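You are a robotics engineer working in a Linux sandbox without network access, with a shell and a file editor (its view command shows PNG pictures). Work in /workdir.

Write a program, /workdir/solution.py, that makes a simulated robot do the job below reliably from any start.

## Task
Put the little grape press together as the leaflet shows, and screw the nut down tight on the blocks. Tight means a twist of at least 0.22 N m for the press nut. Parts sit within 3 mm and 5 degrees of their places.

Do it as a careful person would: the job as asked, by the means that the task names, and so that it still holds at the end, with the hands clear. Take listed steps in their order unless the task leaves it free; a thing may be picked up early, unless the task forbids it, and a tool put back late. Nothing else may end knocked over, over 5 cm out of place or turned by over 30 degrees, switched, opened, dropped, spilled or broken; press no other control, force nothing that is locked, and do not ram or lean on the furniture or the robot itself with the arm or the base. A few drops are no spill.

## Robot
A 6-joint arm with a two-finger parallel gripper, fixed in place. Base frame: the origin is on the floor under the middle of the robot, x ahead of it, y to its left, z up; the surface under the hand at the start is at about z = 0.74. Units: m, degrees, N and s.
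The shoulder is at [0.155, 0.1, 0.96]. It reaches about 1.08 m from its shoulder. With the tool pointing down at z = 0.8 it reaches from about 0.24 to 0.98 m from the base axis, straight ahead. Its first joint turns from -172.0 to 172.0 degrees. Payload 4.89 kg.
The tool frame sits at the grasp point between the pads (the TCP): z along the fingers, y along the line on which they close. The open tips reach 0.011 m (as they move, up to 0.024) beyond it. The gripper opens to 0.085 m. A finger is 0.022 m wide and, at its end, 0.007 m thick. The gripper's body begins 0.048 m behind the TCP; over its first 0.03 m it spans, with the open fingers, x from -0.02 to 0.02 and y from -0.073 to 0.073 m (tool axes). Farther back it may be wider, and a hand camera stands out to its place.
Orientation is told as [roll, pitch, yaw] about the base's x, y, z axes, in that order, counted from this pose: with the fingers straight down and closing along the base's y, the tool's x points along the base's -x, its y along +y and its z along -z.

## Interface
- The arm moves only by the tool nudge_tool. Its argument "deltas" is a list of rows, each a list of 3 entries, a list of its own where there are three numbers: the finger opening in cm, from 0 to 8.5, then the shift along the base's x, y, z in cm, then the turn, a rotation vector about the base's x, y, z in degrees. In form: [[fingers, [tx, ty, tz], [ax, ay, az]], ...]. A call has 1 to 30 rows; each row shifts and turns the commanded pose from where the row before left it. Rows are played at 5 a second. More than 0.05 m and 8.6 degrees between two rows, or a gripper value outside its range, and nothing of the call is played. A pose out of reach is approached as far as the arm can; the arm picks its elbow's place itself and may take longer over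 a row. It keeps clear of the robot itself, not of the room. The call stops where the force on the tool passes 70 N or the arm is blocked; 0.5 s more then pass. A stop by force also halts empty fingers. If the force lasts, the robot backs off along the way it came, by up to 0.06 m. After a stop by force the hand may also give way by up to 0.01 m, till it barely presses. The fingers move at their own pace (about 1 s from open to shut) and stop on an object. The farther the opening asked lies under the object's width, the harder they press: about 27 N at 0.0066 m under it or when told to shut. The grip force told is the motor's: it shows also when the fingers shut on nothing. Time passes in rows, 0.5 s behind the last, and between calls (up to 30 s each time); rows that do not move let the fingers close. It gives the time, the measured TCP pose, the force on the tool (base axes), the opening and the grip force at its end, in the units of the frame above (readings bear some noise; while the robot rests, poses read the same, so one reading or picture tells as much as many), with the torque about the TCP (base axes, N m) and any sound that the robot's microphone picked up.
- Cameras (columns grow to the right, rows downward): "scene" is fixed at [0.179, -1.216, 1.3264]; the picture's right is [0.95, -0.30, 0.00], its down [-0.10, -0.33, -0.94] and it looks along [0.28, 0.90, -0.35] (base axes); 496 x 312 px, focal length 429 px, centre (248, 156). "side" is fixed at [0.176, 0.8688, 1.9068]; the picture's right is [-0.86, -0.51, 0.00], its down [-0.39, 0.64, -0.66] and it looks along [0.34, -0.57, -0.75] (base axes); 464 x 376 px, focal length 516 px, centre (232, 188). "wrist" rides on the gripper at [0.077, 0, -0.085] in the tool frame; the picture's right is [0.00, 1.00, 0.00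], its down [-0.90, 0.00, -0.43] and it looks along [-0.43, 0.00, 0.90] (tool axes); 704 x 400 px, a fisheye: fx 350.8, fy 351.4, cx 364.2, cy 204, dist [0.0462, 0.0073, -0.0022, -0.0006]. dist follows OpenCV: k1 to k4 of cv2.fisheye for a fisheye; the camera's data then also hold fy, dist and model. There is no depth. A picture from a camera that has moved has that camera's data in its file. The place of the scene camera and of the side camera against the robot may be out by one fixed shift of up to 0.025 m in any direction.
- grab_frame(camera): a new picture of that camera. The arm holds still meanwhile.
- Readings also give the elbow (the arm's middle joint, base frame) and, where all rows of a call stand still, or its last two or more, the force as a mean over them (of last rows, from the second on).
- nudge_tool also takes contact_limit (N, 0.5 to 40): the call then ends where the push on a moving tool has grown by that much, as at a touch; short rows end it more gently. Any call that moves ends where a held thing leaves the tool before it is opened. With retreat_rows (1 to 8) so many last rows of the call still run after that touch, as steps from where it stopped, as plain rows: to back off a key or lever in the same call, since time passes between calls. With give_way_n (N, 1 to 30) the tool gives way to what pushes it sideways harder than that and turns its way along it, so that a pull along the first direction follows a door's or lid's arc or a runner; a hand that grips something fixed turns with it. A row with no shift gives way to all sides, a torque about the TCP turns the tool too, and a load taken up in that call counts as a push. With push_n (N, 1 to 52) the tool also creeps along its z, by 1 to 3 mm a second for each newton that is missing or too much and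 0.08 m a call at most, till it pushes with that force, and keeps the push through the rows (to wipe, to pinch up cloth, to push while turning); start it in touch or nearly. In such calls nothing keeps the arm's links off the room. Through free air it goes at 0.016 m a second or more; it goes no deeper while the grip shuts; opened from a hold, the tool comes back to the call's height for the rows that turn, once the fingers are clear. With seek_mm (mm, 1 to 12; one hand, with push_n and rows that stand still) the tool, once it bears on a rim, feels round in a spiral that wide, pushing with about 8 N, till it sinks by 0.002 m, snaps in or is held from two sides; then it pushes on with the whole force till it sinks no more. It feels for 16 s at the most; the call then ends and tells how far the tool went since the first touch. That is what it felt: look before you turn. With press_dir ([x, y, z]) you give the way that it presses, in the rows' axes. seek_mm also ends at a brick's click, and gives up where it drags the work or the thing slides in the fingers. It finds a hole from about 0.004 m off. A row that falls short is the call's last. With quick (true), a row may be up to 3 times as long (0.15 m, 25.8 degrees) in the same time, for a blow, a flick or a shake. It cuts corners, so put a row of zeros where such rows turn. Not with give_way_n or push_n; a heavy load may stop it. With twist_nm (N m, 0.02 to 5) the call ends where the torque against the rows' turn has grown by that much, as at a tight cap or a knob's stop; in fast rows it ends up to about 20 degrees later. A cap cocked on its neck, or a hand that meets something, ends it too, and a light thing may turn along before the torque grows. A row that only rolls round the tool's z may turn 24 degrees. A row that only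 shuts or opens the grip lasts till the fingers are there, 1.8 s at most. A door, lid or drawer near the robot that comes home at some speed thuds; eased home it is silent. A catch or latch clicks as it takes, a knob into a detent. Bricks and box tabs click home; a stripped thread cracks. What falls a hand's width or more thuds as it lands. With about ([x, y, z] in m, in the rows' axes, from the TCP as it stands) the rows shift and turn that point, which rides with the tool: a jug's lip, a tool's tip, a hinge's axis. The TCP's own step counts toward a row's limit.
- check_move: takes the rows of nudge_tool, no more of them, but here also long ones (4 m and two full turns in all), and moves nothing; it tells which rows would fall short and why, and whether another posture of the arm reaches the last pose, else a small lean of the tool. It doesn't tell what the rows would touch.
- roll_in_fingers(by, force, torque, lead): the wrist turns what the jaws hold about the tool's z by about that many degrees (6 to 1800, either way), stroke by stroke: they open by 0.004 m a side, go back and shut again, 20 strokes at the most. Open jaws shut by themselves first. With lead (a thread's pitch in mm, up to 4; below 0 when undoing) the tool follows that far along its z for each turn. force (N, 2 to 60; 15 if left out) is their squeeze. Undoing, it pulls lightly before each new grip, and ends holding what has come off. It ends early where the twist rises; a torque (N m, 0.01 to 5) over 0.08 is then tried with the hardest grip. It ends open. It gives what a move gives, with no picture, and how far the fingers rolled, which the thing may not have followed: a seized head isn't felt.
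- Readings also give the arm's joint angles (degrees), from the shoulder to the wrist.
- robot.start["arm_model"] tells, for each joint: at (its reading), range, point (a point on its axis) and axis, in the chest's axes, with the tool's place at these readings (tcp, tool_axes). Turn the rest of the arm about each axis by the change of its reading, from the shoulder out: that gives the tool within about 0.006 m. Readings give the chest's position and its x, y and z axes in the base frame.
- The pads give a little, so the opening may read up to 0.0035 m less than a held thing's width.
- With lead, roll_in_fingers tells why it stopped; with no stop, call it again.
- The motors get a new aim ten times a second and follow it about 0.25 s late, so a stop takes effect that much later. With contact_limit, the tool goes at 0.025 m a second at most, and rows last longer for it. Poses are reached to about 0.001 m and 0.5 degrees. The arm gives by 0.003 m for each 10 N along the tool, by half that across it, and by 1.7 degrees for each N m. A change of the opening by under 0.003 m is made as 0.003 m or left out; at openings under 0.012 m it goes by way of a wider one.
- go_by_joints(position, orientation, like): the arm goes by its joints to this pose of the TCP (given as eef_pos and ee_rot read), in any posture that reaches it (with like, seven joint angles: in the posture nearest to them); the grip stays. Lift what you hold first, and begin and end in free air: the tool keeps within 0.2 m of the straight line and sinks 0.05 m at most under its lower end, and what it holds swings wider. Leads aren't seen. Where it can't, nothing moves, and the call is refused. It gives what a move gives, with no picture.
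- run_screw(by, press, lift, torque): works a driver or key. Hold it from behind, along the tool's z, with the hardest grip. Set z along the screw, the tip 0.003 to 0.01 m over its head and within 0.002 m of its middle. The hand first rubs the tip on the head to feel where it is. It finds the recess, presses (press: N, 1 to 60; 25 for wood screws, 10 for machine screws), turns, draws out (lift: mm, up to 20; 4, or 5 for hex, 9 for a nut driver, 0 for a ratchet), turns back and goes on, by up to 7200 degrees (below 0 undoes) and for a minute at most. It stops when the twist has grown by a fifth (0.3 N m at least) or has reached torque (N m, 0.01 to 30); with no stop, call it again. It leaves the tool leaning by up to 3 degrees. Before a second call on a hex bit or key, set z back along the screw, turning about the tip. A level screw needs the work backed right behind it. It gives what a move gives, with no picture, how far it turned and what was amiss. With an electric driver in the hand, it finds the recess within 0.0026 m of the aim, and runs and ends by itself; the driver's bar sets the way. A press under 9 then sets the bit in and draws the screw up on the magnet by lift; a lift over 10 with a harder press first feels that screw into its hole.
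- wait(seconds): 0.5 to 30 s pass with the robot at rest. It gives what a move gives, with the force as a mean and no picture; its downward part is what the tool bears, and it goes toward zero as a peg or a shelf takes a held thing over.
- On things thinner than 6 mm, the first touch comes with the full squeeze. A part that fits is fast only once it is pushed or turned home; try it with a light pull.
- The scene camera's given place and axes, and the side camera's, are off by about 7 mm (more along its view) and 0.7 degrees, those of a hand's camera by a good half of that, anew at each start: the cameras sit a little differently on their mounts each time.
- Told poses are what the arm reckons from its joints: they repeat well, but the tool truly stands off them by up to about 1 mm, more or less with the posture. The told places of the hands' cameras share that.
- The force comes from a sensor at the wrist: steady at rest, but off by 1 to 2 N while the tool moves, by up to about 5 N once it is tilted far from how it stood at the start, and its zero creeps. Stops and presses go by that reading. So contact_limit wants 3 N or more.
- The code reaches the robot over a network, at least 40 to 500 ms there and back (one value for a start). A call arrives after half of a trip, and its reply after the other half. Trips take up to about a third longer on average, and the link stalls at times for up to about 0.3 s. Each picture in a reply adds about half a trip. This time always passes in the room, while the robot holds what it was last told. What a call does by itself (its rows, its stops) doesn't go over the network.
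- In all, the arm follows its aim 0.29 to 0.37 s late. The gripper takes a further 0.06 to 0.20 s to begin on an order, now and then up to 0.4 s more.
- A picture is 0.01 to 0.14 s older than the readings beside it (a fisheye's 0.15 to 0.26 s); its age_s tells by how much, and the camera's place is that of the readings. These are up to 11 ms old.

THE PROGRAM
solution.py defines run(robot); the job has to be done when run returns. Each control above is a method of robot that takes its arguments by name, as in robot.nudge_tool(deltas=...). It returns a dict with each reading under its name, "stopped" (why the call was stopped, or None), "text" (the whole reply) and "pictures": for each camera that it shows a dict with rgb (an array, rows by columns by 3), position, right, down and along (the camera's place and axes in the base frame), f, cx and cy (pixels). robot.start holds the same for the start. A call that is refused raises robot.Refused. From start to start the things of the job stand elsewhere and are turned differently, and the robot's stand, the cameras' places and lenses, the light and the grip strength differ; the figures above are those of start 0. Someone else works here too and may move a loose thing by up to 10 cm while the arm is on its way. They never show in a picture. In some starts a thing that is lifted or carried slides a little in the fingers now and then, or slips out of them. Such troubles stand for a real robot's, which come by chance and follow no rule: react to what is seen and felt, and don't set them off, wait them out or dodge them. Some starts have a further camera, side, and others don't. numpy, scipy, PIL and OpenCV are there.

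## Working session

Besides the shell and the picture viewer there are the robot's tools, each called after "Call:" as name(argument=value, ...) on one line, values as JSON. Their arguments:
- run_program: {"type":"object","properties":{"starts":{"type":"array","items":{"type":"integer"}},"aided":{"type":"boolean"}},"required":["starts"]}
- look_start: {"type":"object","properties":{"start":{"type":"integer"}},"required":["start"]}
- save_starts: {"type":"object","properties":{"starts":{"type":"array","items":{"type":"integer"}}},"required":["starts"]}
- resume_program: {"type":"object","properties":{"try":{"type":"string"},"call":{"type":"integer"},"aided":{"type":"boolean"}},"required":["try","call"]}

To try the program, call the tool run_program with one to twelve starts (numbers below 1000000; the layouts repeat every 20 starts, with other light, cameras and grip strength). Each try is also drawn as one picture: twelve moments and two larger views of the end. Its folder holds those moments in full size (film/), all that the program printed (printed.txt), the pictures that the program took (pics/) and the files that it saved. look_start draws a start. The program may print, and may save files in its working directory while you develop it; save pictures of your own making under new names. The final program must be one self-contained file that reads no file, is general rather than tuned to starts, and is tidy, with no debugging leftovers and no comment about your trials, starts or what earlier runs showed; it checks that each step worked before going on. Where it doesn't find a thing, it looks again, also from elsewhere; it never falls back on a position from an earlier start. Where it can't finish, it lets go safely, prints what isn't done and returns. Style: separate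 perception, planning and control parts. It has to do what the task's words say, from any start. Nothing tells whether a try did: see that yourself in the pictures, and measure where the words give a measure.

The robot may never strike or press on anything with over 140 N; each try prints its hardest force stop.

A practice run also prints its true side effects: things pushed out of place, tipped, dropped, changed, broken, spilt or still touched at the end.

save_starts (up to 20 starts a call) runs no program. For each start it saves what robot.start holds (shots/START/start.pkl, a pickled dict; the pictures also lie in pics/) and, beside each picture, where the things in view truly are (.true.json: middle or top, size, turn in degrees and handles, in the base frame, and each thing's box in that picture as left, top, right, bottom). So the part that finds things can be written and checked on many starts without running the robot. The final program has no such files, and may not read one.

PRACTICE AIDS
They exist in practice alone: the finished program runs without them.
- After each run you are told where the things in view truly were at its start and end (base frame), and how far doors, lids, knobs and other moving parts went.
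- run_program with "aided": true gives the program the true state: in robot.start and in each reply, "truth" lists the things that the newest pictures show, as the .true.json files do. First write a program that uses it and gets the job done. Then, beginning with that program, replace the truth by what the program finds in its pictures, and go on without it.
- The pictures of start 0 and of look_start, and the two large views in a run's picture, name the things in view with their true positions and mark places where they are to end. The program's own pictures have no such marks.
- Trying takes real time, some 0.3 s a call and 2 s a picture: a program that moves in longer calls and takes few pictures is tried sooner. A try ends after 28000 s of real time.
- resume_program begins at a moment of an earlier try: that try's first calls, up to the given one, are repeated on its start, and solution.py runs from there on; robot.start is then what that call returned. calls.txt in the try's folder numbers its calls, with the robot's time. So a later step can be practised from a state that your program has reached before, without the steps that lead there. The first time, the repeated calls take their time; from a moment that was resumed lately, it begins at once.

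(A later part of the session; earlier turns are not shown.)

```bash
cd /workdir && sed -n 1,300p src/c_perception.py
```

```text
# ======================================================================================
# Perception
# ======================================================================================

def ramp(values, low, high):
    return np.clip((values - low) / (high - low), 0.0, 1.0)


def sample(image, pixels, interpolation=cv2.INTER_LINEAR):
    """Look up an image at an array of pixels; outside it reads zero."""
    flat = pixels.reshape(-1, 2).astype(np.float32)
    grid = np.resize(flat, (-(-len(flat) // 1024), 1024, 2))
    values = cv2.remap(image, grid, None, interpolation).reshape(-1, *image.shape[2:])
    return values[:len(flat)].reshape(*pixels.shape[:-1], *image.shape[2:])


class Optics:
    """What is learnt about a camera: how it really sits on its mount, and its colour cast."""

    def __init__(self):
        self.offset, self.grey = np.eye(4), np.zeros(2, np.float32)


class View:
    """One picture. For the wrist camera, the opening tells where the fingers hide it."""

    def __init__(self, picture, optics, opening=None):
        axes = np.array([picture[name] for name in ("right", "down", "along")]).T
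        self.told = shift(*picture["position"])
        self.told[:3, :3] = Rotation.from_matrix(axes).as_matrix()
        self.picture, self.optics, self.opening = picture, optics, opening
        self.focal = np.array([picture["f"], picture.get("fy", picture["f"])])
        self.centre = np.array([picture["cx"], picture["cy"]])
        self.distortion = np.array(picture["dist"]) if picture.get("model") == "fisheye" else None
        self.rgb = np.asarray(picture["rgb"])
        self.size = np.array(self.rgb.shape[1::-1])

    @property
    def pose(self):
        return self.told @ self.optics.offset

    @property
    def eye(self):
        return self.pose[:3, 3]

    @property
    def tool(self):
        return self.told @ inverse(CAMERA_ON_TOOL)

    @property
    def hand(self):
        return [] if self.opening is None else [hand_at(self.tool, self.opening)]

    def _bend(self, angle):
        if self.distortion is None:
            return np.tan(np.minimum(angle, 1.4))
        return angle * np.polyval([*self.distortion[::-1], 1.0], np.minimum(angle, 1.4) ** 2)

    def project(self, points, pose=None):
        local = apply(inverse(self.pose if pose is None else pose), points)
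        aside = np.hypot(local[..., 0], local[..., 1]) + 1e-12
        return local[..., :2] * (self._bend(np.arctan2(aside, local[..., 2])) / aside)[..., None] * self.focal + self.centre

    def rays(self, pixels):
        flat = (pixels - self.centre) / self.focal
        aside, table = np.linalg.norm(flat, axis=-1) + 1e-12, np.linspace(0, 1.4, 600)
        angle = np.interp(aside, self._bend(table), table)
        local = np.concatenate([flat * (np.sin(angle) / aside)[..., None], np.cos(angle)[..., None]], -1)
        return local @ self.pose[:3, :3].T

    def shows(self, pixels, margin=2.0):
        return np.all((pixels > margin) & (pixels < self.size - 1 - margin), axis=-1)

    def image(self):
        return cv2.GaussianBlur(self.rgb.astype(np.float32), (0, 0), 0.6)

    def clear(self):
        """One where the hand hides nothing, zero elsewhere."""
        columns, rows = np.meshgrid(*(np.arange(1.5, size, 4) for size in self.size))
        rays = self.rays(np.stack([columns, rows], -1).reshape(-1, 2))
        free = np.isinf(cast(self.hand, self.eye, rays, mm(2))[0]).reshape(rows.shape)
        return cv2.resize(free.astype(np.float32), tuple(self.size))

    @property
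    def chroma(self):
        """The logarithms of red over green and of green over blue."""
        levels = np.log(cv2.GaussianBlur(self.image, (0, 0), 0.6) + 6.0)
        return levels[..., :2] - levels[..., 1:]

    @functools.lru_cache(maxsize=64)
    def _likeness(self, colour, grey):
        redness, yellowness = np.moveaxis(self.chroma - grey, -1, 0)
        reddish = ramp(redness - 1.6 * yellowness, -0.1, 0.15)
        if colour == RED:
            likeness = reddish * ramp(redness, 0.15, 0.35)
        else:
            warmth = (yellowness + 0.5 * redness) * (0.85 + 0.35 * ramp(self.image[..., 0], 130, 220))
            likeness = (1 - reddish) * ramp(warmth, 0.15, 0.31) * ramp(redness, -0.03, 0.05)
        return ((2 * likeness - 1) * self.clear).astype(np.float32)

    def likeness(self, colour):
        """From -1 to 1, how much each pixel has that colour; zero where the hand is."""
        return self._likeness(colour, tuple(self.optics.grey))

    @functools.lru_cache(maxsize=32)
    def edge_field(self, blur):
        """How strongly edges run each way: the two traceless parts of the structure tensor."""
        across, down = (cv2.Sobel(self.image, cv2.CV_32F, *order, scale=0.125) for order in ((1, 0), (0, 1)))
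        xx, yy, xy = (across * across).sum(2), (down * down).sum(2), (across * down).sum(2)
        return cv2.GaussianBlur(np.dstack([xx - yy, 2 * xy]) / (xx + yy + 60.0)[..., None], (0, 0), blur)


# ---- Finding things by their colour and outline ----------------------------------------

def square_grid(centre, half, step, z):
    line = np.arange(-half, half + 1) * step
    x, y = np.meshgrid(centre[0] + line, centre[1] + line)
    return np.stack([x, y, np.full(x.shape, z)], -1)


def mosaic(views, images, grid):
    """Blend one image of each view on a level grid, favouring the views from straight above."""
    total, weights = 0.0, 1e-9
    for view, image in zip(views, images):
        pixels = view.project(grid)
        weight = sample(view.clear, pixels) * unit(view.eye - grid)[..., 2] ** 6
        total, weights = total + weight * sample(image, pixels), weights + weight
    return (total / weights).astype(np.float32)


def learn_grey(views, centre):
    """Take the colour cast from the bare table, which is most of what lies round the press."""
    grid = square_grid(centre, 30, 0.01, centre[2]).reshape(-1, 3)
    grid = grid[np.linalg.norm(grid - centre, axis=1) > 0.14]
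    found = [sample(view.chroma, view.project(grid))[sample(view.clear, view.project(grid)) > 0.9] for view in views]
    found = np.vstack(found)
    grey = np.percentile(found, 35, axis=0)
    for _ in range(5):
        grey = found[np.linalg.norm(found - grey, axis=1) < 0.06].mean(0)
    views[0].optics.grey = grey.astype(np.float32)


def reddest_spot(view, base, level):
    """Where, within the arm's reach, a view shows the largest red thing; None if there is none."""
    grid = square_grid(base, 100, 0.01, level)
    redness = ndimage.gaussian_filter(np.maximum(sample(view.likeness(RED), view.project(grid)), 0), 6)
    redness *= np.abs(np.linalg.norm(grid[..., :2] - base, axis=-1) - 0.65) < 0.35
    return grid.reshape(-1, 3)[redness.argmax()] if redness.max() > 0.3 else None


def find_leaflet(views, centre, facing):
    """The leaflet, from the white bar that its lower margin makes on the table; it faces the robot."""
    step, half = mm(4), 62
    grid = square_grid(centre, 190, step, centre[2])
    brightness = [view.image.min(2) / np.median(view.image.min(2)[view.clear > 0.9]) for view in views]
    picture = mosaic(views, brightness, grid)
    picture = np.clip(picture / np.percentile(picture[np.linalg.norm(grid - centre, axis=-1) < 0.25], 80), 0.92, 1.5)
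    best = (0.03, None)
    for yaw in facing - 90 + np.arange(-70, 71, 2):
        x, y = np.moveaxis(apply(turn("z", -yaw), square_grid((0, 0), half, step, 0))[..., :2] / MM, -1, 0)
        zones = [(abs(x) < 210) & (y > 2) & (y < 16), (abs(x) < 210) & (y < -2) & (y > -20),
                 (abs(x - 232) < 10) & (abs(y - 8) < 12), (abs(x + 232) < 10) & (abs(y - 8) < 12)]
        inside, *round_it = (cv2.filter2D(picture, -1, (zone / zone.sum()).astype(np.float32)) for zone in zones)
        score = (np.mean(round_it, 0) + np.max(round_it, 0)) / -2 + inside
        score[np.linalg.norm(grid - centre, axis=-1) > 0.5] = 0
        if score.max() > best[0]:
            best = score.max(), Thing(LEAFLET, upright(*grid.reshape(-1, 3)[score.argmax()], yaw))
    return best[1]


def cell_size(shape):
    return mm(2.0) if shape.ball[1] < mm(90) else mm(3.0)


def outline_kernel(shape, pose, eye):
    """The shape's outline on the level through its middle: positive inside, negative on a band round it."""
    step, middle = cell_size(shape), apply(pose, shape.ball[0])
    half = int(1.3 * shape.ball[1] / step) + 5

    def shadow(points):
        points = apply(pose, points)
        points = eye + (points - eye) * ((middle[2] - eye[2]) / (points[:, 2] - eye[2]))[:, None]
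        cells = np.clip(np.round((points[:, :2] - middle[:2]) / step).astype(int) + half, 0, 2 * half)
        mask = np.zeros((2 * half + 1, 2 * half + 1), np.uint8)
        mask[cells[:, 1], cells[:, 0]] = 1
        return cv2.morphologyEx(mask, cv2.MORPH_CLOSE, np.ones((3, 3), np.uint8))

    inside, whole = shadow(shape.skin(step, shape.colour)), shadow(shape.skin(step))
    band = cv2.dilate(whole, cv2.getStructuringElement(cv2.MORPH_ELLIPSE, (9, 9))) - whole
    return (inside / inside.sum() - band / band.sum()).astype(np.float32) / 2


def best_views(views, point, radius, count):
    """The views that show the surroundings of a point whole, near and from above."""
    ring = point + radius * np.array([(0, 0, 0), (1, 0, 0), (-1, 0, 0), (0, 1, 0), (0, -1, 0)])
    ranked = []
    for view in views:
        sight, shown = view.eye - point, sample(view.clear, view.project(ring)).mean()
        if shown > 0.7:
            ranked.append((shown ** 4 * unit(sight)[2] ** 2 / np.linalg.norm(sight), len(ranked), view))
    return [view for *_, view in sorted(ranked, reverse=True)[:count]]


def turned_on_spot(thing, degrees):
    return about(thing.middle, turn("z", degrees)) @ thing.pose


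def match_outline(views, guess, spread, turns=range(0, 360, 10)):
    """Shift and turn a thing on the table till its outline fits best; gives it with its score, 1 at most."""
    shape, step = guess.shape, cell_size(guess.shape)
    views, slack = best_views(views, guess.middle, 0.6 * shape.ball[1], 3), int(spread / step)
    best, flats = (guess, 0.0), None
    for degrees in turns if views else ():
        pose = turned_on_spot(guess, degrees)
        kernels = [outline_kernel(shape, pose, view.eye) for view in views]
        if flats is None:
            grid = square_grid(guess.middle, len(kernels[0]) // 2 + slack, step, guess.middle[2])
            flats = [sample(view.likeness(shape.colour), view.project(grid)) for view in views]
        scores = np.mean([cv2.matchTemplate(flat, kernel, cv2.TM_CCORR) for flat, kernel in zip(flats, kernels)], 0)
        if scores.max() > best[1]:
            row, column = np.array(np.unravel_index(scores.argmax(), scores.shape)) - slack
            best = Thing(shape, shift(column * step, row * step) @ pose), float(scores.max())
    return best


def find_outlines(views, model, centre, radius, count, known=()):
    """The likeliest free places, within a radius, for things that rest like the model: (thing, score) pairs."""
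    shape, step = model.shape, cell_size(model.shape)
    grid = square_grid(centre, int((radius + shape.ball[1]) / step), step, model.middle[2])
    above = model.middle + (0, 0, 1.0)
    kernel = np.mean([outline_kernel(shape, turned_on_spot(model, angle), above) for angle in range(0, 360, 30)], 0)
    picture = mosaic(views, [(view.likeness(shape.colour) + 1) * view.clear for view in views], grid)
    promise = cv2.filter2D(picture, -1, kernel) * (np.linalg.norm(grid[..., :2] - centre[:2], axis=-1) < radius)
    peaks = (promise == ndimage.maximum_filter(promise, int(mm(36) / step))) & (promise > 0.1)
    guesses = (Thing(shape, shift(*(spot - model.middle)) @ model.pose) for spot in grid[peaks][np.argsort(-promise[peaks])])
    guesses = (guess for guess in guesses if not any(thing.distance([guess.middle])[0] < mm(12) for thing in known))
    return [match_outline(views, guess, mm(24)) for guess in itertools.islice(guesses, count)]


def overlap(first, second):
    """Whether one thing reaches well into the other."""
    if np.linalg.norm(first.middle - second.middle) > first.shape.ball[1] + second.shape.ball[1]:
        return False
    return second.distance(first.skin(mm(6))).min() < mm(-3.5)


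def pick_distinct(matches, wanted, known, least=0.55):
    """The best matches that do not share a place, as many of each shape as are wanted."""
    found = []
    for thing, score in sorted(matches, key=lambda match: -match[1]):
        missing = wanted.count(thing.shape) > sum(other.shape is thing.shape for other in found)
        if score > least and missing and not any(overlap(thing, other) for other in found + known):
            found.append(thing)
    return found


# ---- Measuring a thing by its edges -----------------------------------------------------

def freedom(x=0.0, y=0.0, z=0.0, roll=0.0, pitch=0.0, yaw=0.0):
    """How far a pose may be off along and about the axes of a frame, given in mm and degrees."""
    return np.concatenate([np.array([x, y, z]) * MM, np.radians([roll, pitch, yaw])]) + 1e-7


def displaced(thing, frame, step):
    return Thing(thing.shape, frame @ twist(step) @ inverse(frame) @ thing.pose)


BESIDE = 2.5  # pixels from an edge at which the colour on either side of it is read


def edges_in_view(view, thing, others, margin):
    """The thing's edge points that the view shows.

    Gives them in its frame and as pixels, their normals in the picture, and which of their sides are its wood.
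    """
    local, tangents = thing.shape.edges(apply(inverse(thing.pose), view.eye))
    points, tangents = apply(thing.pose, local), tangents @ thing.pose[:3, :3].T
    pixels, rays = view.project(points), unit(points - view.eye)
    distance = np.linalg.norm(points - view.eye, axis=1)
    shown = view.shows(pixels, margin + 2) & (np.linalg.norm(np.cross(rays, tangents), axis=1) > 0.25)
    shown &= cast([thing], view.eye, rays, mm(-0.5))[0] > distance
    shown &= cast(others, view.eye, rays, mm(-0.2))[0] > distance - mm(1)
    shown &= cast(others, view.eye, rays, mm(0.8))[0] > distance - mm(12)
    shown &= cast(view.hand, view.eye, rays, mm(0.5))[0] > distance
    along = unit(view.project(points + 1e-4 * tangents) - pixels)[shown]
    pixels, normals = pixels[shown], np.stack([-along[:, 1], along[:, 0]], 1)
    wooden = [cast([thing], view.eye, view.rays(pixels + way * BESIDE * normals))[1] == WOOD for way in (-1, 1)]
    return local[shown], pixels, normals, wooden


def plausibility(view, pixels, normals, wooden):
    """Near 1 where edges have wood on the sides where they should, and small elsewhere; points go along axis -2."""
    weight = np.ones(pixels.shape[:-1])
    for way, side in zip((-1, 1), wooden):
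        if side.any():
            likeness = sample(view.likeness(WOOD), pixels + way * BESIDE * normals)
```

```bash
cd /workdir && sed -n 301,600p src/c_perception.py
```

```text
            weight = np.minimum(weight, np.where(side, 0.15 + 0.85 * ramp(likeness, -0.9, 0.0), 1.0))
    return weight


def match_edges(view, thing, others, reach):
    """Look across each shown edge point, up to so many pixels, for the edge in the picture."""
    local, pixels, normals, wooden = edges_in_view(view, thing, others, reach)
    if not len(local):
        return local, pixels, normals, 0
    offsets = np.arange(-reach - 1, reach + 1.01, 0.5)
    across = pixels + offsets[:, None, None] * normals
    along = np.stack([normals[:, 1], -normals[:, 0]], 1)
    profile = np.mean([sample(view.image, across + aside * along, cv2.INTER_CUBIC) for aside in (-1.5, 0, 1.5)], 0)
    slope = np.linalg.norm(profile[2:] - profile[:-2], axis=2)
    before, here, after, offsets = slope[:-2], slope[1:-1], slope[2:], offsets[2:-2]
    strength = here * plausibility(view, across[2:-2], normals, wooden) ** 2
    merit = ((here > before) & (here >= after) & (strength > 4)) * np.sqrt(strength)
    merit *= np.exp(-(offsets / reach) ** 2)[:, None]
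    found = np.flatnonzero(merit.max(0) > 0)
    peak = merit[:, found].argmax(0)
    before, here, after = before[peak, found], here[peak, found], after[peak, found]
    offset = offsets[peak] + 0.25 * (before - after) / (before - 2 * here + after - 1e-9)
    return local[found], pixels[found] + offset[:, None] * normals[found], normals[found], len(local)


def least_misfit(misfit, spread, start, tolerance, worth):
    """Robust Gauss-Newton steps on a misfit in pixels, held near zero by each unknown's spread.

    Neighbouring points share their errors, so all of them count for no more than `worth` points.
    """
    step = start.copy()
    for _ in range(3):
        residual = misfit(step)
        slopes = np.stack([(misfit(step + 1e-6 * axis) - residual) / 1e-6 if free > 1e-6 else 0 * residual
                           for axis, free in zip(np.eye(len(step)), spread)], 1)
        weighted = slopes.T / (1 + (residual / tolerance) ** 2) ** 1.5 * min(1.0, worth / max(len(residual), 1))
        step -= np.linalg.solve(weighted @ slopes + np.diag(spread ** -2.0), weighted @ residual + step / spread ** 2)
    return step


def edge_merit(view, poses, edges, blur):
    """For each of many poses, how well the edge points lie on edges of the picture: 1 at most."""
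    local, _, normals, wooden = edges
    some = slice(None, None, len(local) // 250 + 1)
    pixels, (x, y) = view.project(apply_each(poses, local[some])), normals[some].T
    field = sample(view.edge_field(blur), pixels)
    along = field[..., 0] * (x * x - y * y) + field[..., 1] * 2 * x * y
    return (along * plausibility(view, pixels, normals[some], [side[some] for side in wooden])).mean(1)


def lock_on(views, thing, others, frame, spread, tries):
    """Try many poses, ever closer round the best few, for the one whose edges lie best on those in the pictures."""
    shown = [(view, edges_in_view(view, thing, others, 0)) for view in views]
    shown = [(view, edges) for view, edges in shown if len(edges[0]) > 10]
    random, best = np.random.default_rng(0), np.zeros((8, 6))
    for narrowing, blur in ((1.0, 2.4), (0.35, 1.6), (0.12, 1.1), (0.05, 0.8)):
        steps = best[:, None] + narrowing * spread * random.normal(size=(len(best), tries // len(best), 6))
        steps[:, 0] = best
        poses = frame @ twist(steps.reshape(-1, 6)) @ inverse(frame) @ thing.pose
        merit = sum(edge_merit(view, poses, edges, blur) for view, edges in shown) / max(len(shown), 1)
        merit = (merit - 0.002 * ((steps.reshape(-1, 6) / spread) ** 2).sum(1)).reshape(len(best), -1)
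        best = steps[np.arange(len(best)), merit.argmax(1)]
    return best[merit.max(1).argmax()]


def measure(views, thing, others, spread, frame=None, tries=400):
    """Fit a thing's edges to the pictures, with the freedom given in a frame (else level, at its middle).

    Gives the thing as fitted and the share of its shown edge points that have an edge under them.
    """
    frame = upright(*thing.middle, yaw_of(thing.pose)) if frame is None else frame
    step = lock_on(views, thing, others, frame, spread, tries) if tries else np.zeros(6)
    for reach in (4, 3, 2, 2):
        matches = [match_edges(view, displaced(thing, frame, step), others, reach) for view in views]

        def misfit(step):
            pose = displaced(thing, frame, step).pose
            return np.concatenate([((view.project(apply(pose, local)) - pixels) * normals).sum(1)
                                   for view, (local, pixels, normals, _) in zip(views, matches)])

        step = least_misfit(misfit, spread, step, reach / 5, 150 * len(views))
    support = np.sum(np.abs(misfit(step)) < 0.8) / max(sum(match[3] for match in matches), 30)
    return displaced(thing, frame, step), float(support)


def find_press(view, spot):
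    """The press near a spot, or None. Its slots give its turn but for ninths, and its rib tells which."""
    matches = find_outlines([view], Thing(PRESS, shift(0, 0, spot[2])), spot, 0.2, 2)
    press, score = max(matches, key=lambda match: match[1], default=(None, 0.0))
    if score < 0.6:
        return None
    press = measure([view], press, [], freedom(2.5, 2.5, 4, yaw=14))[0]
    ninths = (Thing(PRESS, press.pose @ turn("z", angle)) for angle in range(0, 360, 40))
    press, support = max((measure([view], ninth, [], freedom(1, 1, 2, yaw=1), tries=0) for ninth in ninths),
                         key=lambda fit: fit[1])
    return press if support > 0.5 else None


def adjust_camera(views, press, seen, pads=None):
    """Fit the camera's offset and the press's pose to the edges of the things as seen in each view."""
    optics, frame = views[0].optics, press.pose
    spread = np.concatenate([freedom(20, 20, 5, 0, 0, 10), freedom(4, 4, 4, 0.5, 0.5, 0.5)])
    step = np.concatenate([np.zeros(6), untwist(optics.offset)])
    for reach in (3, 2):
        matches = [match_edges(view, thing, [], reach) for view, thing in zip(views, seen)]

        def misfit(step):
            pose, offset = displaced(press, frame, step[:6]).pose, twist(step[6:])
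            return np.concatenate([
                ((view.project(apply(view.tool if thing.shape is pads else pose, local), view.told @ offset) - pixels)
                 * normals).sum(1) for view, thing, (local, pixels, normals, _) in zip(views, seen, matches)])

        for tolerance in (8.0, 2.0, 0.5):
            step = least_misfit(misfit, spread, step, tolerance, 500 * len(views))
        optics.offset, fitted = twist(step[6:]), displaced(press, frame, step[:6])
        seen = [Thing(pads, view.tool) if thing.shape is pads else fitted for view, thing in zip(views, seen)]
    return fitted, float(np.sum(np.abs(misfit(step)) < 0.8) / max(sum(match[3] for match in matches), 30))


def calibrate(views, others, press):
    """Find how the camera sits on the hand, from close views of the press and from the fingers in all views.

    Gives the press and the share of the edges that fit.
    """
    seen = [measure([view], match_outline([view], press, mm(15), [0])[0], [], freedom(2, 2, 4, 0, 0, 3))[0]
            for view in views]
    press = adjust_camera(views, press, seen)[0]
    blurred = View(dict(views[0].picture, rgb=np.mean([view.rgb for view in views + others], 0)), views[0].optics)
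    pads = Thing(make_pads(np.mean([view.opening for view in views + others])), blurred.tool)
    pads = measure([blurred], pads, [], freedom(2, 2, 3, 0.5, 0.5, 0.5), blurred.tool)[0]
    return adjust_camera(views + [blurred] * 2, press, [press] * len(views) + [pads] * 2, pads.shape)


def colour_agreement(view, thing, others):
    """How well the thing's colour fills its outline and ends there: 1 at best, None if it is not in view."""
    outline = view.project(thing.skin(mm(6)))
    low, high = np.maximum(outline.min(0) - 14, 0), np.minimum(outline.max(0) + 14, view.size - 1)
    pixels = np.stack(np.meshgrid(np.arange(low[0], high[0], 2), np.arange(low[1], high[1], 2)), -1).reshape(-1, 2)
    if len(pixels) < 50:
        return None
    rays = view.rays(pixels)
    depth, colour = cast([thing], view.eye, rays, mm(-1))
    rest = cast(others + view.hand, view.eye, rays, mm(1.5))[0]
    inside = (depth < rest) & (colour == thing.shape.colour)
    band = np.isinf(cast([thing], view.eye, rays, mm(1))[0]) & np.isfinite(cast([thing], view.eye, rays, mm(7))[0])
    band &= np.isinf(rest)
    if inside.sum() < 25:
        return None
    likeness = sample(view.likeness(thing.shape.colour), pixels)
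    return float(likeness[inside].mean() - (likeness[band].mean() if band.sum() > 25 else -1.0)) / 2


def confidence(views, thing, others, support):
    """How sure it is that the thing is there: the support of its edges, lessened where its colour is not seen."""
    agreements = [colour_agreement(view, thing, others) for view in views]
    agreements = [agreement for agreement in agreements if agreement is not None]
    note("      confidence", thing.shape.name, support, np.array(agreements))
    return support * float(ramp(np.mean(agreements or [0.0]), 0.2, 0.55))


def recognise(views, part, others, slack):
    """Measure a part that should be within about so many mm of where it is thought to be; with the confidence."""
    tilt = 0.0 if np.abs(part.pose[2, :3]).max() > 1 - 1e-6 else 1.5
    yaw = 0.0 if part.shape is HOOP and not tilt else 1.3 * slack
    seen, support = measure(views, part, others, freedom(slack, slack, 1.0 + tilt, tilt, tilt, yaw))
    return seen, confidence(views, seen, others, support)


def refind(views, base, riders, others):
    """The pose of the press or the rack, which may have been moved with the parts on it; None if it is not seen."""
    shape = Shape(base.shape.name)
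    for thing in [base] + riders:
        shape.include(thing.shape, inverse(base.pose) @ thing.pose)
    whole = Thing(shape, base.pose)
    seen, support = measure(views, whole, others, freedom(2, 2, 0.5, yaw=2))
    if support < 0.55:
        guess = match_outline(views, whole, mm(120), range(-48, 49, 6))[0]
        guesses = (Thing(shape, turned_on_spot(guess, angle)) for angle in range(-80, 81, 10))
        seen, support = max((measure(views, guess, others, freedom(3, 3, 0.5, yaw=4)) for guess in guesses),
                            key=lambda fit: fit[1])
    note("    refind", shape.name, support, err(inverse(base.pose) @ seen.pose))
    return seen.pose if support > 0.5 else None


def measure_nut(view, nut, press, others):
    """The nut on the spindle, with its support. If it is not as expected, its handle is sought all round."""
    best = (None, 0.0)
    for angle in (0, 30, -30, 60, -60, 90):
        guess = Thing(NUT, upright(*press.pose[:2, 3], nut.pose[2, 3], yaw_of(nut.pose) + angle))
        best = max(best, measure([view], guess, others, freedom(0.7, 0.7, 1.5, yaw=9)), key=lambda fit: fit[1])
        if best[1] > 0.7:
            break
    return best


def measure_hold(view, part, others, width, slack):
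    """Measure a part between the fingers, where it can only slide and swivel.

    It is taken to lie within the slack of where it was, unless it fits clearly better farther off.
    """
    tips = view.tool @ shift(0, 0, tip_reach(width))
    play = freedom(0, 0.5, 0, 1.5, 0, 0.5) if part.shape is HOOP else freedom(0, 0.15, 0, 0.1, 0, 0.2)
    steady = measure([view], part, others, slack + play, tips, 0 if slack[0] < mm(0.5) else 400)
    slid = max((measure([view], part, others, size * freedom(2, 0, 4, pitch=4) + play, tips, 2400) for size in (1, 3)),
               key=lambda fit: fit[1])
    return slid if slid[1] > steady[1] + 0.1 else steady


# ---- Finding a part that may lie any way, on anything ----------------------------------

class Evidence:
    """Cells round a spot: positive where the views agree on something unknown of a colour, negative where not."""

    STEP = mm(3)

    def __init__(self, views, colour, known, centre, radius):
        half = int(radius / self.STEP)
        cells = np.stack([square_grid(centre, half, self.STEP, centre[2] + z) for z in np.arange(-0.5, 72) * self.STEP])
        self.corner, self.cells = cells[0, 0, 0], cells
        favour, against = np.zeros((2, *cells.shape[:3]), np.float32)
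        for view in views:
            columns, rows = np.meshgrid(*(np.arange(0.5, size, 2) for size in view.size))
            depth, met = cast(known, view.eye, view.rays(np.stack([columns, rows], -1).reshape(-1, 2)), mm(1))
            depth, explained = (cv2.resize(image.reshape(rows.shape).astype(np.float32), tuple(view.size))
                                for image in (np.minimum(depth, 9.0), met == colour))
            likeness = view.likeness(colour)
            seen = sample(np.dstack([np.minimum(likeness, 1 - explained), depth]), view.project(cells))
            vote = seen[..., 0] * (np.linalg.norm(cells - view.eye, axis=-1) < seen[..., 1])
            favour, against = favour + np.maximum(vote, 0), against + np.maximum(-vote, 0)
        self.values = np.clip(favour / len(views) * (1 - np.minimum(against, 1)) - against / 2, -1, 1)
        self.values[0] = -1
        for thing in known:
            self.values[self._index(thing.skin(self.STEP))] = -1
        self.values[-1] = self.values[:, [0, -1]] = self.values[:, :, [0, -1]] = -0.5

    def _index(self, points):
        index = np.round((points - self.corner) / self.STEP).astype(np.int32)
        return tuple(np.clip(index[..., 2 - axis], 0, size - 1) for axis, size in enumerate(self.values.shape))

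    def score(self, shape, poses):
        """For each pose, how well the shape lies in the evidence and how little of it is left round the shape."""
        inside = self.values[self._index(apply_each(poses, shape.layer(mm(-20), mm(-1.5), 160)))]
        outside = self.values[self._index(apply_each(poses, shape.layer(mm(3), mm(8), 120)))]
        return inside.mean(1) - 0.5 * np.maximum(outside, 0).mean(1)

    def candidates(self, shape, count):
        """The best-scoring distinct poses, found by climbing from many random ones."""
        random, tries = np.random.default_rng(0), 24000
        weights = np.maximum(ndimage.uniform_filter(np.maximum(self.values, 0), 3).ravel(), 0).astype(float) ** 2 + 1e-9
        spots = self.cells.reshape(-1, 3)[random.choice(weights.size, tries, p=weights / weights.sum())]
        poses = twist(np.outer(random.uniform(0, 2 * np.pi, tries), (0, 0, 0, 0, 0, 1)))
        poses = poses @ np.array(LIES[shape])[random.integers(len(LIES[shape]), size=tries)]
        poses[::2, :3, :3] = Rotation.random(tries // 2, random_state=0).as_matrix()
        core = shape.layer(mm(-20), mm(-1.5), 160)
        poses[:, :3, 3] = spots - np.einsum("kij,kj->ki", poses[:, :3, :3], core[random.integers(len(core), size=tries)])
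        into, out = shift(*shape.ball[0]), shift(*-shape.ball[0])
        for keep, size in ((400, 1.0), (400, 0.7), (300, 0.5), (200, 0.35), (120, 0.25), (120, 0.15), (120, 0.1)):
            poses = poses[np.argsort(-self.score(shape, poses))[:keep]]
            steps = size * freedom(8, 8, 8, 14, 14, 14) * random.normal(size=(keep, 24, 6))
            steps[:, 0] = 0
            varied = poses[:, None] @ into @ twist(steps.reshape(-1, 6)).reshape(keep, -1, 4, 4) @ out
            poses = varied[np.arange(keep), self.score(shape, varied.reshape(-1, 4, 4)).reshape(keep, -1).argmax(1)]
        scores, found = self.score(shape, poses), []
        for k in np.argsort(-scores):
            skin = apply(poses[k], shape.skin(mm(12)))
            if len(found) < count and scores[k] > 0.02 and all(other.distance(skin).max() > mm(5) for other in found):
                found.append(Thing(shape, poses[k]))
        return found


def locate(views, shape, known, centre, radius, guesses):
    """A part of that shape near a spot on the table's level, however it lies, with the confidence; or (None, 0)."""
    fits = [measure(views, guess, known, freedom(2, 2, 3, 4, 4, 3), tries=640)
            for guess in Evidence(views, shape.colour, known, centre, radius).candidates(shape, 8)]
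    fits += [measure(views, guess, known, freedom(4, 1, 1, 1, 1, 1)) for guess in guesses]
    fits = [fit for fit in fits if fit[1] > 0.3 and not any(overlap(fit[0], other) for other in known)]
    fits = [(thing, confidence(views, thing, known, support)) for thing, support in fits]
    return max(fits, key=lambda fit: fit[1], default=(None, 0.0))
```

```bash
cd /workdir && cat src/d_kinematics.py src/e_planning.py
```

```text
# ======================================================================================
# Planning
# ======================================================================================

DOWN = np.diag([-1.0, 1.0, -1.0, 1.0])


def tool_pose(reading):
    pose = shift(*reading["eef_pos"])
    pose[:3, :3] = Rotation.from_euler("xyz", reading["ee_rot"], degrees=True).as_matrix()
    return pose @ DOWN


def raised(pose, height):
    return shift(0, 0, height) @ pose


def lean_of(tool):
    return 180.0 - tilt_of(tool)


def lean_and_heading(tool):
    """A tool's orientation as a turn about the vertical followed by a lean (a rotation vector)."""
    axis = np.cross((0, 0, -1.0), tool[:3, 2])
    lean = unit(axis) * np.arctan2(np.linalg.norm(axis), -tool[2, 2])
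    return lean, yaw_of(twist([0, 0, 0, *-lean]) @ tool @ DOWN)


class Kinematics:
    """The arm's joints, in the elbow-up posture that it starts in."""

    # Narrower than the joints' ranges, so that the arm keeps clear of itself and of its stand.
    LIMITS = np.array([(-109, 125), (-40, 100), (14, 152), (20, 220), (20, 160), (-168, 168)])
    LINK_RADIUS = mm(70)

    def __init__(self, start):
        model = start["arm_model"]
        used = [k for k, axis in enumerate(model["axis"]) if np.any(axis)]
        chest = shift(*start["chest position"])
        chest[:3, :3] = np.array(start["chest axes"]).T
        self.start = np.array(model["at"])[used]
        self.points = apply(chest, np.array(model["point"])[used])
        self.axes = unit(np.array(model["axis"])[used] @ chest[:3, :3].T)
        self.cross = np.array([np.cross(np.eye(3), axis) for axis in self.axes])
        self.home = tool_pose(start)
        self.base = self.points[0, :2]

    def polar(self, point):
        x, y = point[:2] - self.base
        return float(np.hypot(x, y)), float(np.degrees(np.arctan2(y, x)))

    def around(self, radius, azimuth, z):
        return apply(upright(*self.base, z, azimuth), (radius, 0, 0))

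    def forward(self, angles):
        """The tool pose at these angles, with each joint's axis and middle."""
        change = np.radians(angles - self.start)[:, None, None]
        turns = np.eye(3) + np.sin(change) * self.cross + (1 - np.cos(change)) * self.cross @ self.cross
        links = np.tile(np.eye(4), (6, 1, 1))
        links[:, :3, :3], links[:, :3, 3] = turns, self.points - np.einsum("kij,kj->ki", turns, self.points)
        chain = np.array(list(itertools.accumulate(links, np.matmul)))
        axes, points = (np.einsum("kij,kj->ki", chain[:, :3, :3], vectors) for vectors in (self.axes, self.points))
        return chain[-1] @ self.home, axes, points + chain[:, :3, 3]

    def solve(self, goal, leeway=0.0):
        """The joint angles for a tool pose, or None where they are beyond their limits by more than the leeway."""
        swing = wrap(self.polar(goal[:3, 3])[1] - self.polar(self.home[:3, 3])[1])
        roll = swing - lean_and_heading(goal)[1] + lean_and_heading(self.home)[1]
        angles = self.start + (swing, 0, 0, 0, 0, roll)
        for _ in range(25):
            tool, axes, points = self.forward(angles)
            error = np.concatenate([goal[:3, 3] - tool[:3, 3], untwist(goal @ inverse(tool))[3:]])
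            if np.abs(error).max() < 1e-3:
                angles[[0, 5]] = wrap(angles[[0, 5]])
                within = (self.LIMITS[:, 0] - leeway <= angles) & (angles <= self.LIMITS[:, 1] + leeway)
                return angles if within.all() else None
            slopes = np.hstack([np.cross(axes, tool[:3, 3] - points), axes])
            step = np.degrees(np.linalg.solve(slopes @ slopes.T + 1e-5 * np.eye(6), slopes @ error))
            angles = angles + step / max(1.0, np.abs(step).max() / 25.0)
            angles[2] = max(angles[2], 4.0)
        return None

    def links(self, angles):
        """Points along the middle of the forearm and the wrist."""
        elbow, first, second = self.forward(angles)[2][2:5]
        return np.vstack([np.linspace(elbow, first, 9), np.linspace(first, second, 4)])

    def between(self, start, goal, fractions):
        """Tool poses on the straight way between two, rolling the way that the wrist can."""
        (lean, heading), (goal_lean, goal_heading) = lean_and_heading(start), lean_and_heading(goal)
        ends = [self.polar(pose[:3, 3])[1] + self.start[0] - self.polar(self.home[:3, 3])[1] for pose in (start, goal)]
        expected = ends[1] - ends[0] - wrap(ends[1] - goal_heading) + wrap(ends[0] - heading)
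        swing = expected + wrap(goal_heading - heading - expected)
        return [shift(*(start[:3, 3] + t * (goal[:3, 3] - start[:3, 3])))
                @ twist([0, 0, 0, *(lean + t * (goal_lean - lean))]) @ turn("z", heading + t * swing) @ DOWN
                for t in fractions]


def looking_at(point, distance, heading, slant):
    """The tool pose that aims the camera at a point, along a heading and slanted from the vertical."""
    camera = upright(*point, heading) @ turn("y", -slant) @ DOWN @ turn("z", 90) @ shift(0, 0, -distance)
    return camera @ inverse(CAMERA_ON_TOOL)


# ---- What is to be done, and what stands where ------------------------------------------

class Place:
    """Where a part is to be put, in the frame of its base: the press, the rack, or None for the table.

    The part is lined up aside (along its y), led in over the height of the entry, and sits within the play.
    """

    def __init__(self, shape, pose, entry=0.0, aside=0.0, play=mm(1.8), base=PRESS):
        self.shape, self.pose, self.base = shape, pose, base
        self.entry, self.aside, self.play = entry, aside, play


# The leaflet's steps. The staves are set in an order that leaves room for the hand.
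STEPS = [
    [Place(BOARD, upright(0, 0, PRESS_FLOOR, yaw), mm(20), mm(6)) for yaw in (0, 180)],
    [Place(BLOCK, upright(x, 0, mm(75), 90), 2 * NOTCH_DEPTH) for x in (-BAR_OFFSET, BAR_OFFSET)],
    [Place(BLOCK, upright(0, y, mm(107)), 2 * NOTCH_DEPTH) for y in (-BAR_OFFSET, BAR_OFFSET)],
    *([Place(STAVE, raised(SLOTS[k], PRESS_FLOOR), mm(20), mm(22))] for k in (3, 6, 1, 8, 2, 7, 4, 5, 0)),
    [Place(HOOP, shift(0, 0, STACK_TOP - HOOP_BAND), HOOP_BAND, play=mm(2.2))],
    [Place(NUT, upright(0, 0, SPINDLE_TOP - mm(21), yaw), mm(21), play=mm(9)) for yaw in range(0, 180, 45)],
]

TABLE_GUESS = 0.74


class Bench:
    """What is known of the things on the table."""

    def __init__(self):
        self.press = self.rack = self.leaflet = None
        self.loose, self.fitted = [], []
        self.ground = np.zeros((0, 1, 2), np.float32)

    @property
    def level(self):
        return self.press.pose[2, 3] if self.press else TABLE_GUESS

    def things(self, *without):
        return [thing for thing in [self.press, self.rack, self.leaflet] + self.loose + self.fitted
                if thing is not None and thing not in without]

    def missing(self):
        """The shapes of the parts whose whereabouts are not known."""
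        known = collections.Counter(part.shape for part in self.loose + self.fitted)
        return list((collections.Counter(PARTS) - known).elements())

    def base_of(self, place):
        return {PRESS: self.press, RACK: self.rack}.get(place.base)

    def goal(self, place):
        return Thing(place.shape, self.base_of(place).pose @ place.pose if place.base else place.pose)

    def riders(self, base):
        """The parts that go where the press or the rack goes."""
        if base is self.press:
            return self.fitted
        return [part for part in self.loose if part.shape is STAVE and base.distance([part.pose[:3, 3]])[0] < mm(3)]

    def relocate(self, base, pose):
        for part in self.riders(base):
            part.pose = pose @ np.linalg.inv(base.pose) @ part.pose
        base.pose = pose

    def open_places(self, step):
        return [place for place in step if not any(
            part.shape is place.shape and np.linalg.norm((part.middle - self.goal(place).middle)[:2]) < mm(10)
            for part in self.fitted)]

    def next_places(self):
        return next(filter(None, map(self.open_places, STEPS)), [])

    def sits(self, part, place):
        """Whether a part is in a place, within what the job allows."""
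        goal = self.goal(place)
        if part.shape in (HOOP, NUT):
            angle = tilt_of(part.pose)
        else:
            angle = min(gap(part.pose @ same, goal.pose)[1] for same in SAME[part.shape])
        offset = part.middle - goal.middle
        return np.hypot(*offset[:2]) < max(mm(2.6), place.play / 3) and -mm(2) < offset[2] + place.play < 2 * place.play and angle < 4.0

    def adopt(self, part):
        """Count a part as fitted if it is in a place of the press that is still open, and as loose if not."""
        self.forget(part)
        places = [place for step in STEPS for place in self.open_places(step) if place.shape is part.shape]
        (self.fitted if any(self.sits(part, place) for place in places) else self.loose).append(part)

    def forget(self, part):
        self.loose, self.fitted = ([other for other in parts if other is not part] for parts in (self.loose, self.fitted))

    def mark_ground(self):
        """Widen the outline of what is surely table by the things that stand on it now."""
        feet = np.vstack([thing.skin(mm(12)) for thing in self.things()])
        feet = feet[feet[:, 2] < self.level + mm(40), None, :2]
        self.ground = cv2.convexHull(np.vstack([self.ground, feet]).astype(np.float32))

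    def inland(self, point):
        """How far a point lies within that outline."""
        return cv2.pointPolygonTest(self.ground, (float(point[0]), float(point[1])), True)

    def clearance(self, points, without=None, most=0.04):
        """How far points keep from the table and from all things but one."""
        least = min(most, points[:, 2].min() - self.level + mm(1.5))
        for thing in self.things(without):
            near = points[np.linalg.norm(points - thing.middle, axis=1) < thing.shape.ball[1] + least]
            if len(near):
                least = min(least, thing.distance(near).min())
        return least


class Terrain:
    """How high the things stand above the table, on a grid round the robot."""

    STEP, HALF, MARGIN = mm(5), 280, mm(16)

    def __init__(self, bench, without=None):
        self.level, self.tops = bench.level, np.zeros((2 * self.HALF, 2 * self.HALF), np.float32)
        for thing in bench.things(without):
            points = thing.skin(mm(4))
            np.maximum.at(self.tops, self.index(points), points[:, 2] - self.level)
        self.widened = cv2.dilate(self.tops, cv2.getStructuringElement(cv2.MORPH_ELLIPSE, (7, 7)))

    def index(self, points):
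        cells = np.clip((points[..., :2] / self.STEP + self.HALF).astype(np.int32), 0, 2 * self.HALF - 1)
        return cells[..., 0], cells[..., 1]

    def lift(self, points, floor):
        """How far each set of points has to rise to clear the things, and a floor above the table."""
        return (self.level + np.maximum(self.widened[self.index(points)] + self.MARGIN, floor) - points[..., 2]).max(-1)

    def free_radius(self, points):
        return ndimage.distance_transform_edt(self.tops == 0)[self.index(points)] * self.STEP


# ---- Grips ------------------------------------------------------------------------------

@functools.lru_cache(maxsize=None)
def _hand_skin(millimetres, coarse):
    return np.vstack([solid.skin(mm(12 if coarse else 3 if solid.high[2] > -0.02 else 7))
                      for solid in make_hand(millimetres).solids])


def hand_skin(opening, coarse=False):
    """Points over the hand at an opening, closest together on the fingers."""
    return _hand_skin(round(opening / MM), coarse)


class Grip:
    """A way to hold a part: where the finger tips are in its frame (z up the fingers), and how wide it is there."""

    def __init__(self, tips, width, cost=0.0, spare=mm(24), slack=mm(6)):
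        self.tips, self.width, self.cost = tips, width, cost
        self.approach, self.release = min(width + spare, WIDEST), width + slack
        self.tool = self.askew(0)

    @functools.lru_cache(maxsize=None)
    def askew(self, degrees):
        """The tool's pose when it is rolled off the part's faces, so that the part tips as the fingers close."""
        return self.tips @ turn("x", degrees) @ DOWN @ shift(0, 0, -tip_reach(self.width))

    @functools.lru_cache(maxsize=None)
    def suits(self, shape):
        return shape.distance(apply(self.tool, hand_skin(self.width + mm(3)))).min() > 0


def bar_grips(y, top, depths):
    """Towards one end and leaning out, so that the hand keeps away from the spindle."""
    return [Grip(shift(end * mm(x), y, top - mm(depth)) @ turn("y", end * lean) @ turn("z", side),
                 2 * BAR_HALF_WIDTH, cost=(x + lean) / 30 + (depths[0] - depth) / 4 + ((side == 0) != (end > 0)))
            for end in (1, -1) for side in (0, 180) for depth in depths
            for x, lean in ((20, 15), (20, 25), (26, 15), (20, 35))]


def grips_round(pinches, width, depths, cost=0.0):
    """Grips from all round the y axis of each pinch frame, with the tips so many mm beyond that axis."""
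    return [Grip(pinch @ turn("y", lean) @ shift(0, 0, -mm(depth)) @ turn("z", side), width,
                 cost + 3 + (depths[0] - depth) / 4, spare=mm(18))
            for pinch in pinches for lean in range(0, 360, 15) for depth in depths for side in (0, 180)]


# The grips for a part that stands as it was laid out.
GRIPS = {
    BOARD: bar_grips(BAR_OFFSET, BOARD_HEIGHT, (15, 12)),
    BLOCK: bar_grips(0.0, BLOCK_HEIGHT, (22,)),
    STAVE: [Grip(shift(end * mm(x), 0, STAVE_HEIGHT - mm(depth)) @ turn("z", side), 2 * STAVE_HALF_THICKNESS,
                 cost=x / 5 + (20 - depth) / 4, spare=mm(14), slack=mm(4))
            for side in (0, 180) for end in (1, -1) for x, depth in ((1, 20), (6, 20), (11, 20), (14, 16), (17, 16))],
    HOOP: [Grip(turn("z", angle) @ shift(0, (HOOP_INNER + HOOP_OUTER) / 2, HOOP_BAND + mm(1.5)) @ turn("z", side),
                HOOP_OUTER - HOOP_INNER) for angle in range(0, 360, 30) for side in (0, 180)],
    NUT: [Grip(shift(0, 0, mm(13)) @ turn("z", side), 2 * NUT_HUB) for side in (0, 180)],
}

# More grips, for a part that has fallen or stands in an awkward spot.
MORE_GRIPS = {
    BOARD: grips_round([shift(mm(x), BAR_OFFSET, mm(27)) for x in (-28, 0, 28)], 2 * BAR_HALF_WIDTH, (4, 0))
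    + grips_round([shift(0, mm(31), mm(5.7))], mm(46.8), (2, -5), cost=1),
    BLOCK: grips_round([shift(mm(x), 0, mm(19)) for x in (-30, 0, 30)], 2 * BAR_HALF_WIDTH, (3, -5))
    + grips_round([shift(mm(x), 0, mm(19)) @ turn("x", 90) for x in (-14, 0, 14)], BLOCK_HEIGHT, (4, -1)),
    STAVE: grips_round([shift(0, 0, mm(z)) for z in (20, 55, 88)], 2 * STAVE_HALF_THICKNESS, (6, -3))
    + grips_round([upright(0, 0, mm(z), 90) for z in (20, 55, 85)], 2 * STAVE_HALF_WIDTH, (2, -3, -6)),
    HOOP: grips_round([shift(0, (HOOP_INNER + HOOP_OUTER) / 2, mm(21))], HOOP_OUTER - HOOP_INNER, (3,)),
    NUT: grips_round([upright(0, 0, mm(21), yaw) for yaw in (-25, 0, 25)], 2 * NUT_HUB, (7, 2)),
}


# ---- Choosing grips, places and routes --------------------------------------------------

HOVER = mm(70)       # above a grip, where the hand stops to look
MOST_LEAN = 62.0
LOW, HIGH, ALOFT = mm(45, 190, 300)  # floors for travel: over known things, strayed things, and anything

Transfer = collections.namedtuple("Transfer", "part same grip askew place")


class Planner:
    """Chooses grips and routes that the arm reaches and that touch nothing."""

    def __init__(self, kinematics, bench):
        self.kinematics, self.bench = kinematics, bench
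        self.setbacks = collections.Counter()

    def posture(self, tool, leeway=0.0):
        """The joint angles for a pose; None if the arm does not reach it, or its links would touch something."""
        angles, radius = self.kinematics.solve(tool, leeway), self.kinematics.LINK_RADIUS
        clear = angles is not None and self.bench.clearance(self.kinematics.links(angles), most=radius) >= radius
        return angles if clear else None

    def effort(self, tool, height, leeway=0.0):
        """A cost for working at a pose and a height above it; inf where the arm cannot."""
        low, high = (self.posture(raised(tool, rise), leeway) for rise in (0.0, height))
        if low is None or high is None:
            return np.inf
        return float(3 * ramp(-high[2], -35, -14) + 3 * ramp(abs(low[5]), 145, 170) + abs(low[5]) / 180)

    def room(self, tool, opening, least):
        """The hand's clearance on its way straight down to a pose; it is not sought further below the least."""
        points, room = apply(tool, hand_skin(opening)), mm(10)
        for height in mm(0, 12, 30, 55, 85):
            if room > least:
                room = self.bench.clearance(points + (0, 0, height), most=room)
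        return room

    def pick_cost(self, part, tool, grip):
        effort = self.effort(tool, HOVER)
        room = self.room(tool, grip.approach, mm(2)) if effort < np.inf else 0.0
        if room > mm(2):
            room = self.bench.clearance(apply(tool, hand_skin(grip.width)), part, room)
        return effort + 4 * ramp(-room, mm(-7), mm(-2)) if room > mm(2) else np.inf

    def place_cost(self, tool, grip, least=mm(0.3), leeway=0.0):
        effort = self.effort(tool, mm(110), leeway)
        room = self.room(tool, grip.release, least) if effort < np.inf else least
        room = self.bench.clearance(apply(tool, hand_skin(grip.width)), most=room) if room > least else least
        return effort + 4 * ramp(-room, mm(-4), mm(-0.3)) if room > least else np.inf

    def covered(self, thing, others, heights):
        """Whether one of the others is in a thing's way at these heights above where it is."""
        return any(overlap(Thing(thing.shape, raised(thing.pose, height)), other) for height in heights for other in others)

    def transfer(self, part, places, grips, askew=(0,)):
        """The cheapest way to take a part to one of the places with one grip, or None."""
        if self.covered(part, self.bench.things(part), mm(10, 25, 50)):
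            return None
        others = [thing for thing in self.bench.loose if thing is not part]
        goals = [(place, goal.pose) for place in places for goal in [self.bench.goal(place)]
                 if not self.covered(goal, others, mm(0, 20, 45))]
        starts, options = [part.pose @ same for same in SAME[part.shape]], []
        swings = [[gap(start, goal)[1] / 180 for _, goal in goals] for start in starts]
        for grip in grips:
            ends = [(k, lean) for k, (_, goal) in enumerate(goals) if (lean := lean_of(goal @ grip.tool)) < MOST_LEAN]
            for (n, start), degrees in itertools.product(enumerate(starts), askew if ends else ()):
                if (lean := lean_of(start @ grip.askew(degrees))) < MOST_LEAN:
                    cost = grip.cost + 2 * self.setbacks[grip] + abs(degrees) / 4 + (lean / 45) ** 2
                    options += [(cost + (end / 45) ** 2 + swings[n][k], n, grip, degrees, k) for k, end in ends]

        picking = functools.cache(lambda n, grip, degrees: self.pick_cost(part, starts[n] @ grip.askew(degrees), grip))
        placing = functools.cache(lambda grip, k: self.place_cost(goals[k][1] @ grip.tool, grip))
        least, best, patience = np.inf, None, 400
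        for cost, n, grip, degrees, k in sorted(options, key=lambda option: option[0]):
            patience -= best is not None
            if cost >= least or not patience:
                break
            if grip.suits(part.shape) and (cost := cost + picking(n, grip, degrees)) < least:
                if (cost := cost + placing(grip, k)) < least:
                    least, best = cost, Transfer(part, SAME[part.shape][n], grip, degrees, goals[k][0])
        return best

    def parking(self, shape, lie, part=None):
        """Places where a part can be set down and gripped anew: the rack for a stave, else roomy spots of the table."""
        if shape is STAVE and tilt_of(lie) == 0:
            return [Place(STAVE, place, mm(18), play=mm(4), base=RACK) for place in RACK_PLACES]
        spots = square_grid(self.bench.press.middle, 30, 0.02, self.bench.level).reshape(-1, 3)
        spots = spots[[self.bench.inland(spot) > 0.03 for spot in spots]]
        merit = np.minimum(Terrain(self.bench, part).free_radius(spots), 0.16)
        merit -= 0.5 * np.maximum(np.abs(np.linalg.norm(spots[:, :2] - self.kinematics.base, axis=1) - 0.6) - 0.1, 0)
        places = []
        for _ in range(3):
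            spot = spots[merit.argmax()]
            merit[np.linalg.norm(spots - spot, axis=1) < 0.08] = -1
            places += [Place(shape, upright(*spot, yaw) @ resting(shape, lie), play=mm(6), base=None)
                       for yaw in range(0, 360, 30)]
        return places

    def next_transfer(self, places):
        """Take a part straight to one of the places; failing that, to where it can be gripped better."""
        shape = places[0].shape
        parts = sorted((part for part in self.bench.loose if part.shape is shape),
                       key=lambda part: np.linalg.norm(part.middle - self.bench.press.middle))
        fallen = [part for part in parts if min(tilt_of(part.pose @ same) for same in SAME[shape]) > 8]
        standing = [part for part in parts if part not in fallen]
        grips, askew = GRIPS[shape] + MORE_GRIPS[shape], (0, -14, 14, -26, 26)
        attempts = itertools.chain(
            (self.transfer(part, places, GRIPS[shape]) for part in standing + fallen),
            (self.transfer(part, places, GRIPS[shape], askew) for part in standing + fallen),
            (self.transfer(part, self.parking(shape, lie, part), grips, askew)
             for part in fallen + standing for lie in STANDS[shape]))
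        return next(filter(None, attempts), None)

    def set_down(self, held, grip):
        """A parking place for the part that is in the hand, or None."""
        for lie in STANDS[held.shape] + LIES[held.shape]:
            goals = [(place, self.bench.goal(place)) for place in self.parking(held.shape, lie)]
            costs = [(self.place_cost(tool, grip), place) for place, goal in goals for tool in [goal.pose @ inverse(held.pose)]
                     if lean_of(tool) < MOST_LEAN + 10 and not self.covered(goal, self.bench.loose, mm(0, 20))]
            cost, place = min(costs, key=lambda option: option[0], default=(np.inf, None))
            if cost < np.inf:
                return place
        return None

    @staticmethod
    def swept(opening, held):
        return np.vstack([hand_skin(opening, True)] + ([held.skin(mm(8))] if held else []))

    def headroom(self, tool, opening, held):
        """How far the hand has to rise, with what it holds, to be free to go sideways."""
        return max(0.0, Terrain(self.bench).lift(apply(tool, self.swept(opening, held)), LOW))

    def route(self, start, goal, opening, held, floor):
        """Poses from above the start to above the goal that pass over or round everything; None if there are none.

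        A part is carried low, over the table and past other things, so that a fall does the least harm.
        """
        terrain, way = Terrain(self.bench), (goal - start)[:2, 3]
        corners = self.kinematics.between(start, goal, np.linspace(0, 1, 9))
        swing = sum(gap(*pair)[1] for pair in itertools.pairwise(corners))
        fractions = np.linspace(0, 1, 16 + int(np.linalg.norm(way) / 0.012 + swing / 8))
        straight = np.array(self.kinematics.between(start, goal, fractions))
        if held:
            straight[1:-1, 2, 3] = min(start[2, 3], goal[2, 3])
        cloud, options = apply_each(straight, self.swept(opening, held)).astype(np.float32), []
        ahead = unit(np.array([*way, 0.0]) + 1e-9)
        for along, across in itertools.product((0, -0.08, 0.08), (0, -0.05, 0.05, -0.1, 0.1, -0.17, 0.17)):
            bulge = np.outer(4 * fractions * (1 - fractions), along * ahead + across * np.cross((0, 0, 1), ahead))
            poses = straight.copy()
            poses[:, :3, 3] += bulge
            heights = poses[:, 2, 3] + np.maximum(terrain.lift(cloud + bulge[:, None].astype(np.float32), floor), 0)
            steps = np.linalg.norm(np.diff(poses[:, :2, 3], axis=0, prepend=poses[:1, :2, 3]), axis=1)
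            gone = np.cumsum(steps) + mm(2) * swing * fractions
            heights = (heights - 1.2 * np.abs(gone[:, None] - gone)).max(1)
            poses[:, 2, 3] = np.minimum(np.maximum.accumulate(heights), np.maximum.accumulate(heights[::-1])[::-1])
            risk = np.ones(len(poses))
            if held:
                middles = apply_each(poses, held.middle[None])[:, 0]
                risk += 8 * (middles[:, 2] - self.bench.level) + 2 * (terrain.widened[terrain.index(middles)] > 0)
                risk += 5 * ramp(-np.array([self.bench.inland(middle) for middle in middles]), -0.04, 0.02)
            options.append((steps @ risk + 2 * poses[:, 2, 3].max(), list(poses)))
        for _, poses in sorted(options, key=lambda option: option[0]):
            if all(self.posture(pose, 5.0) is not None for pose in poses[::3] + poses[-1:]):
                return poses
        return None
```

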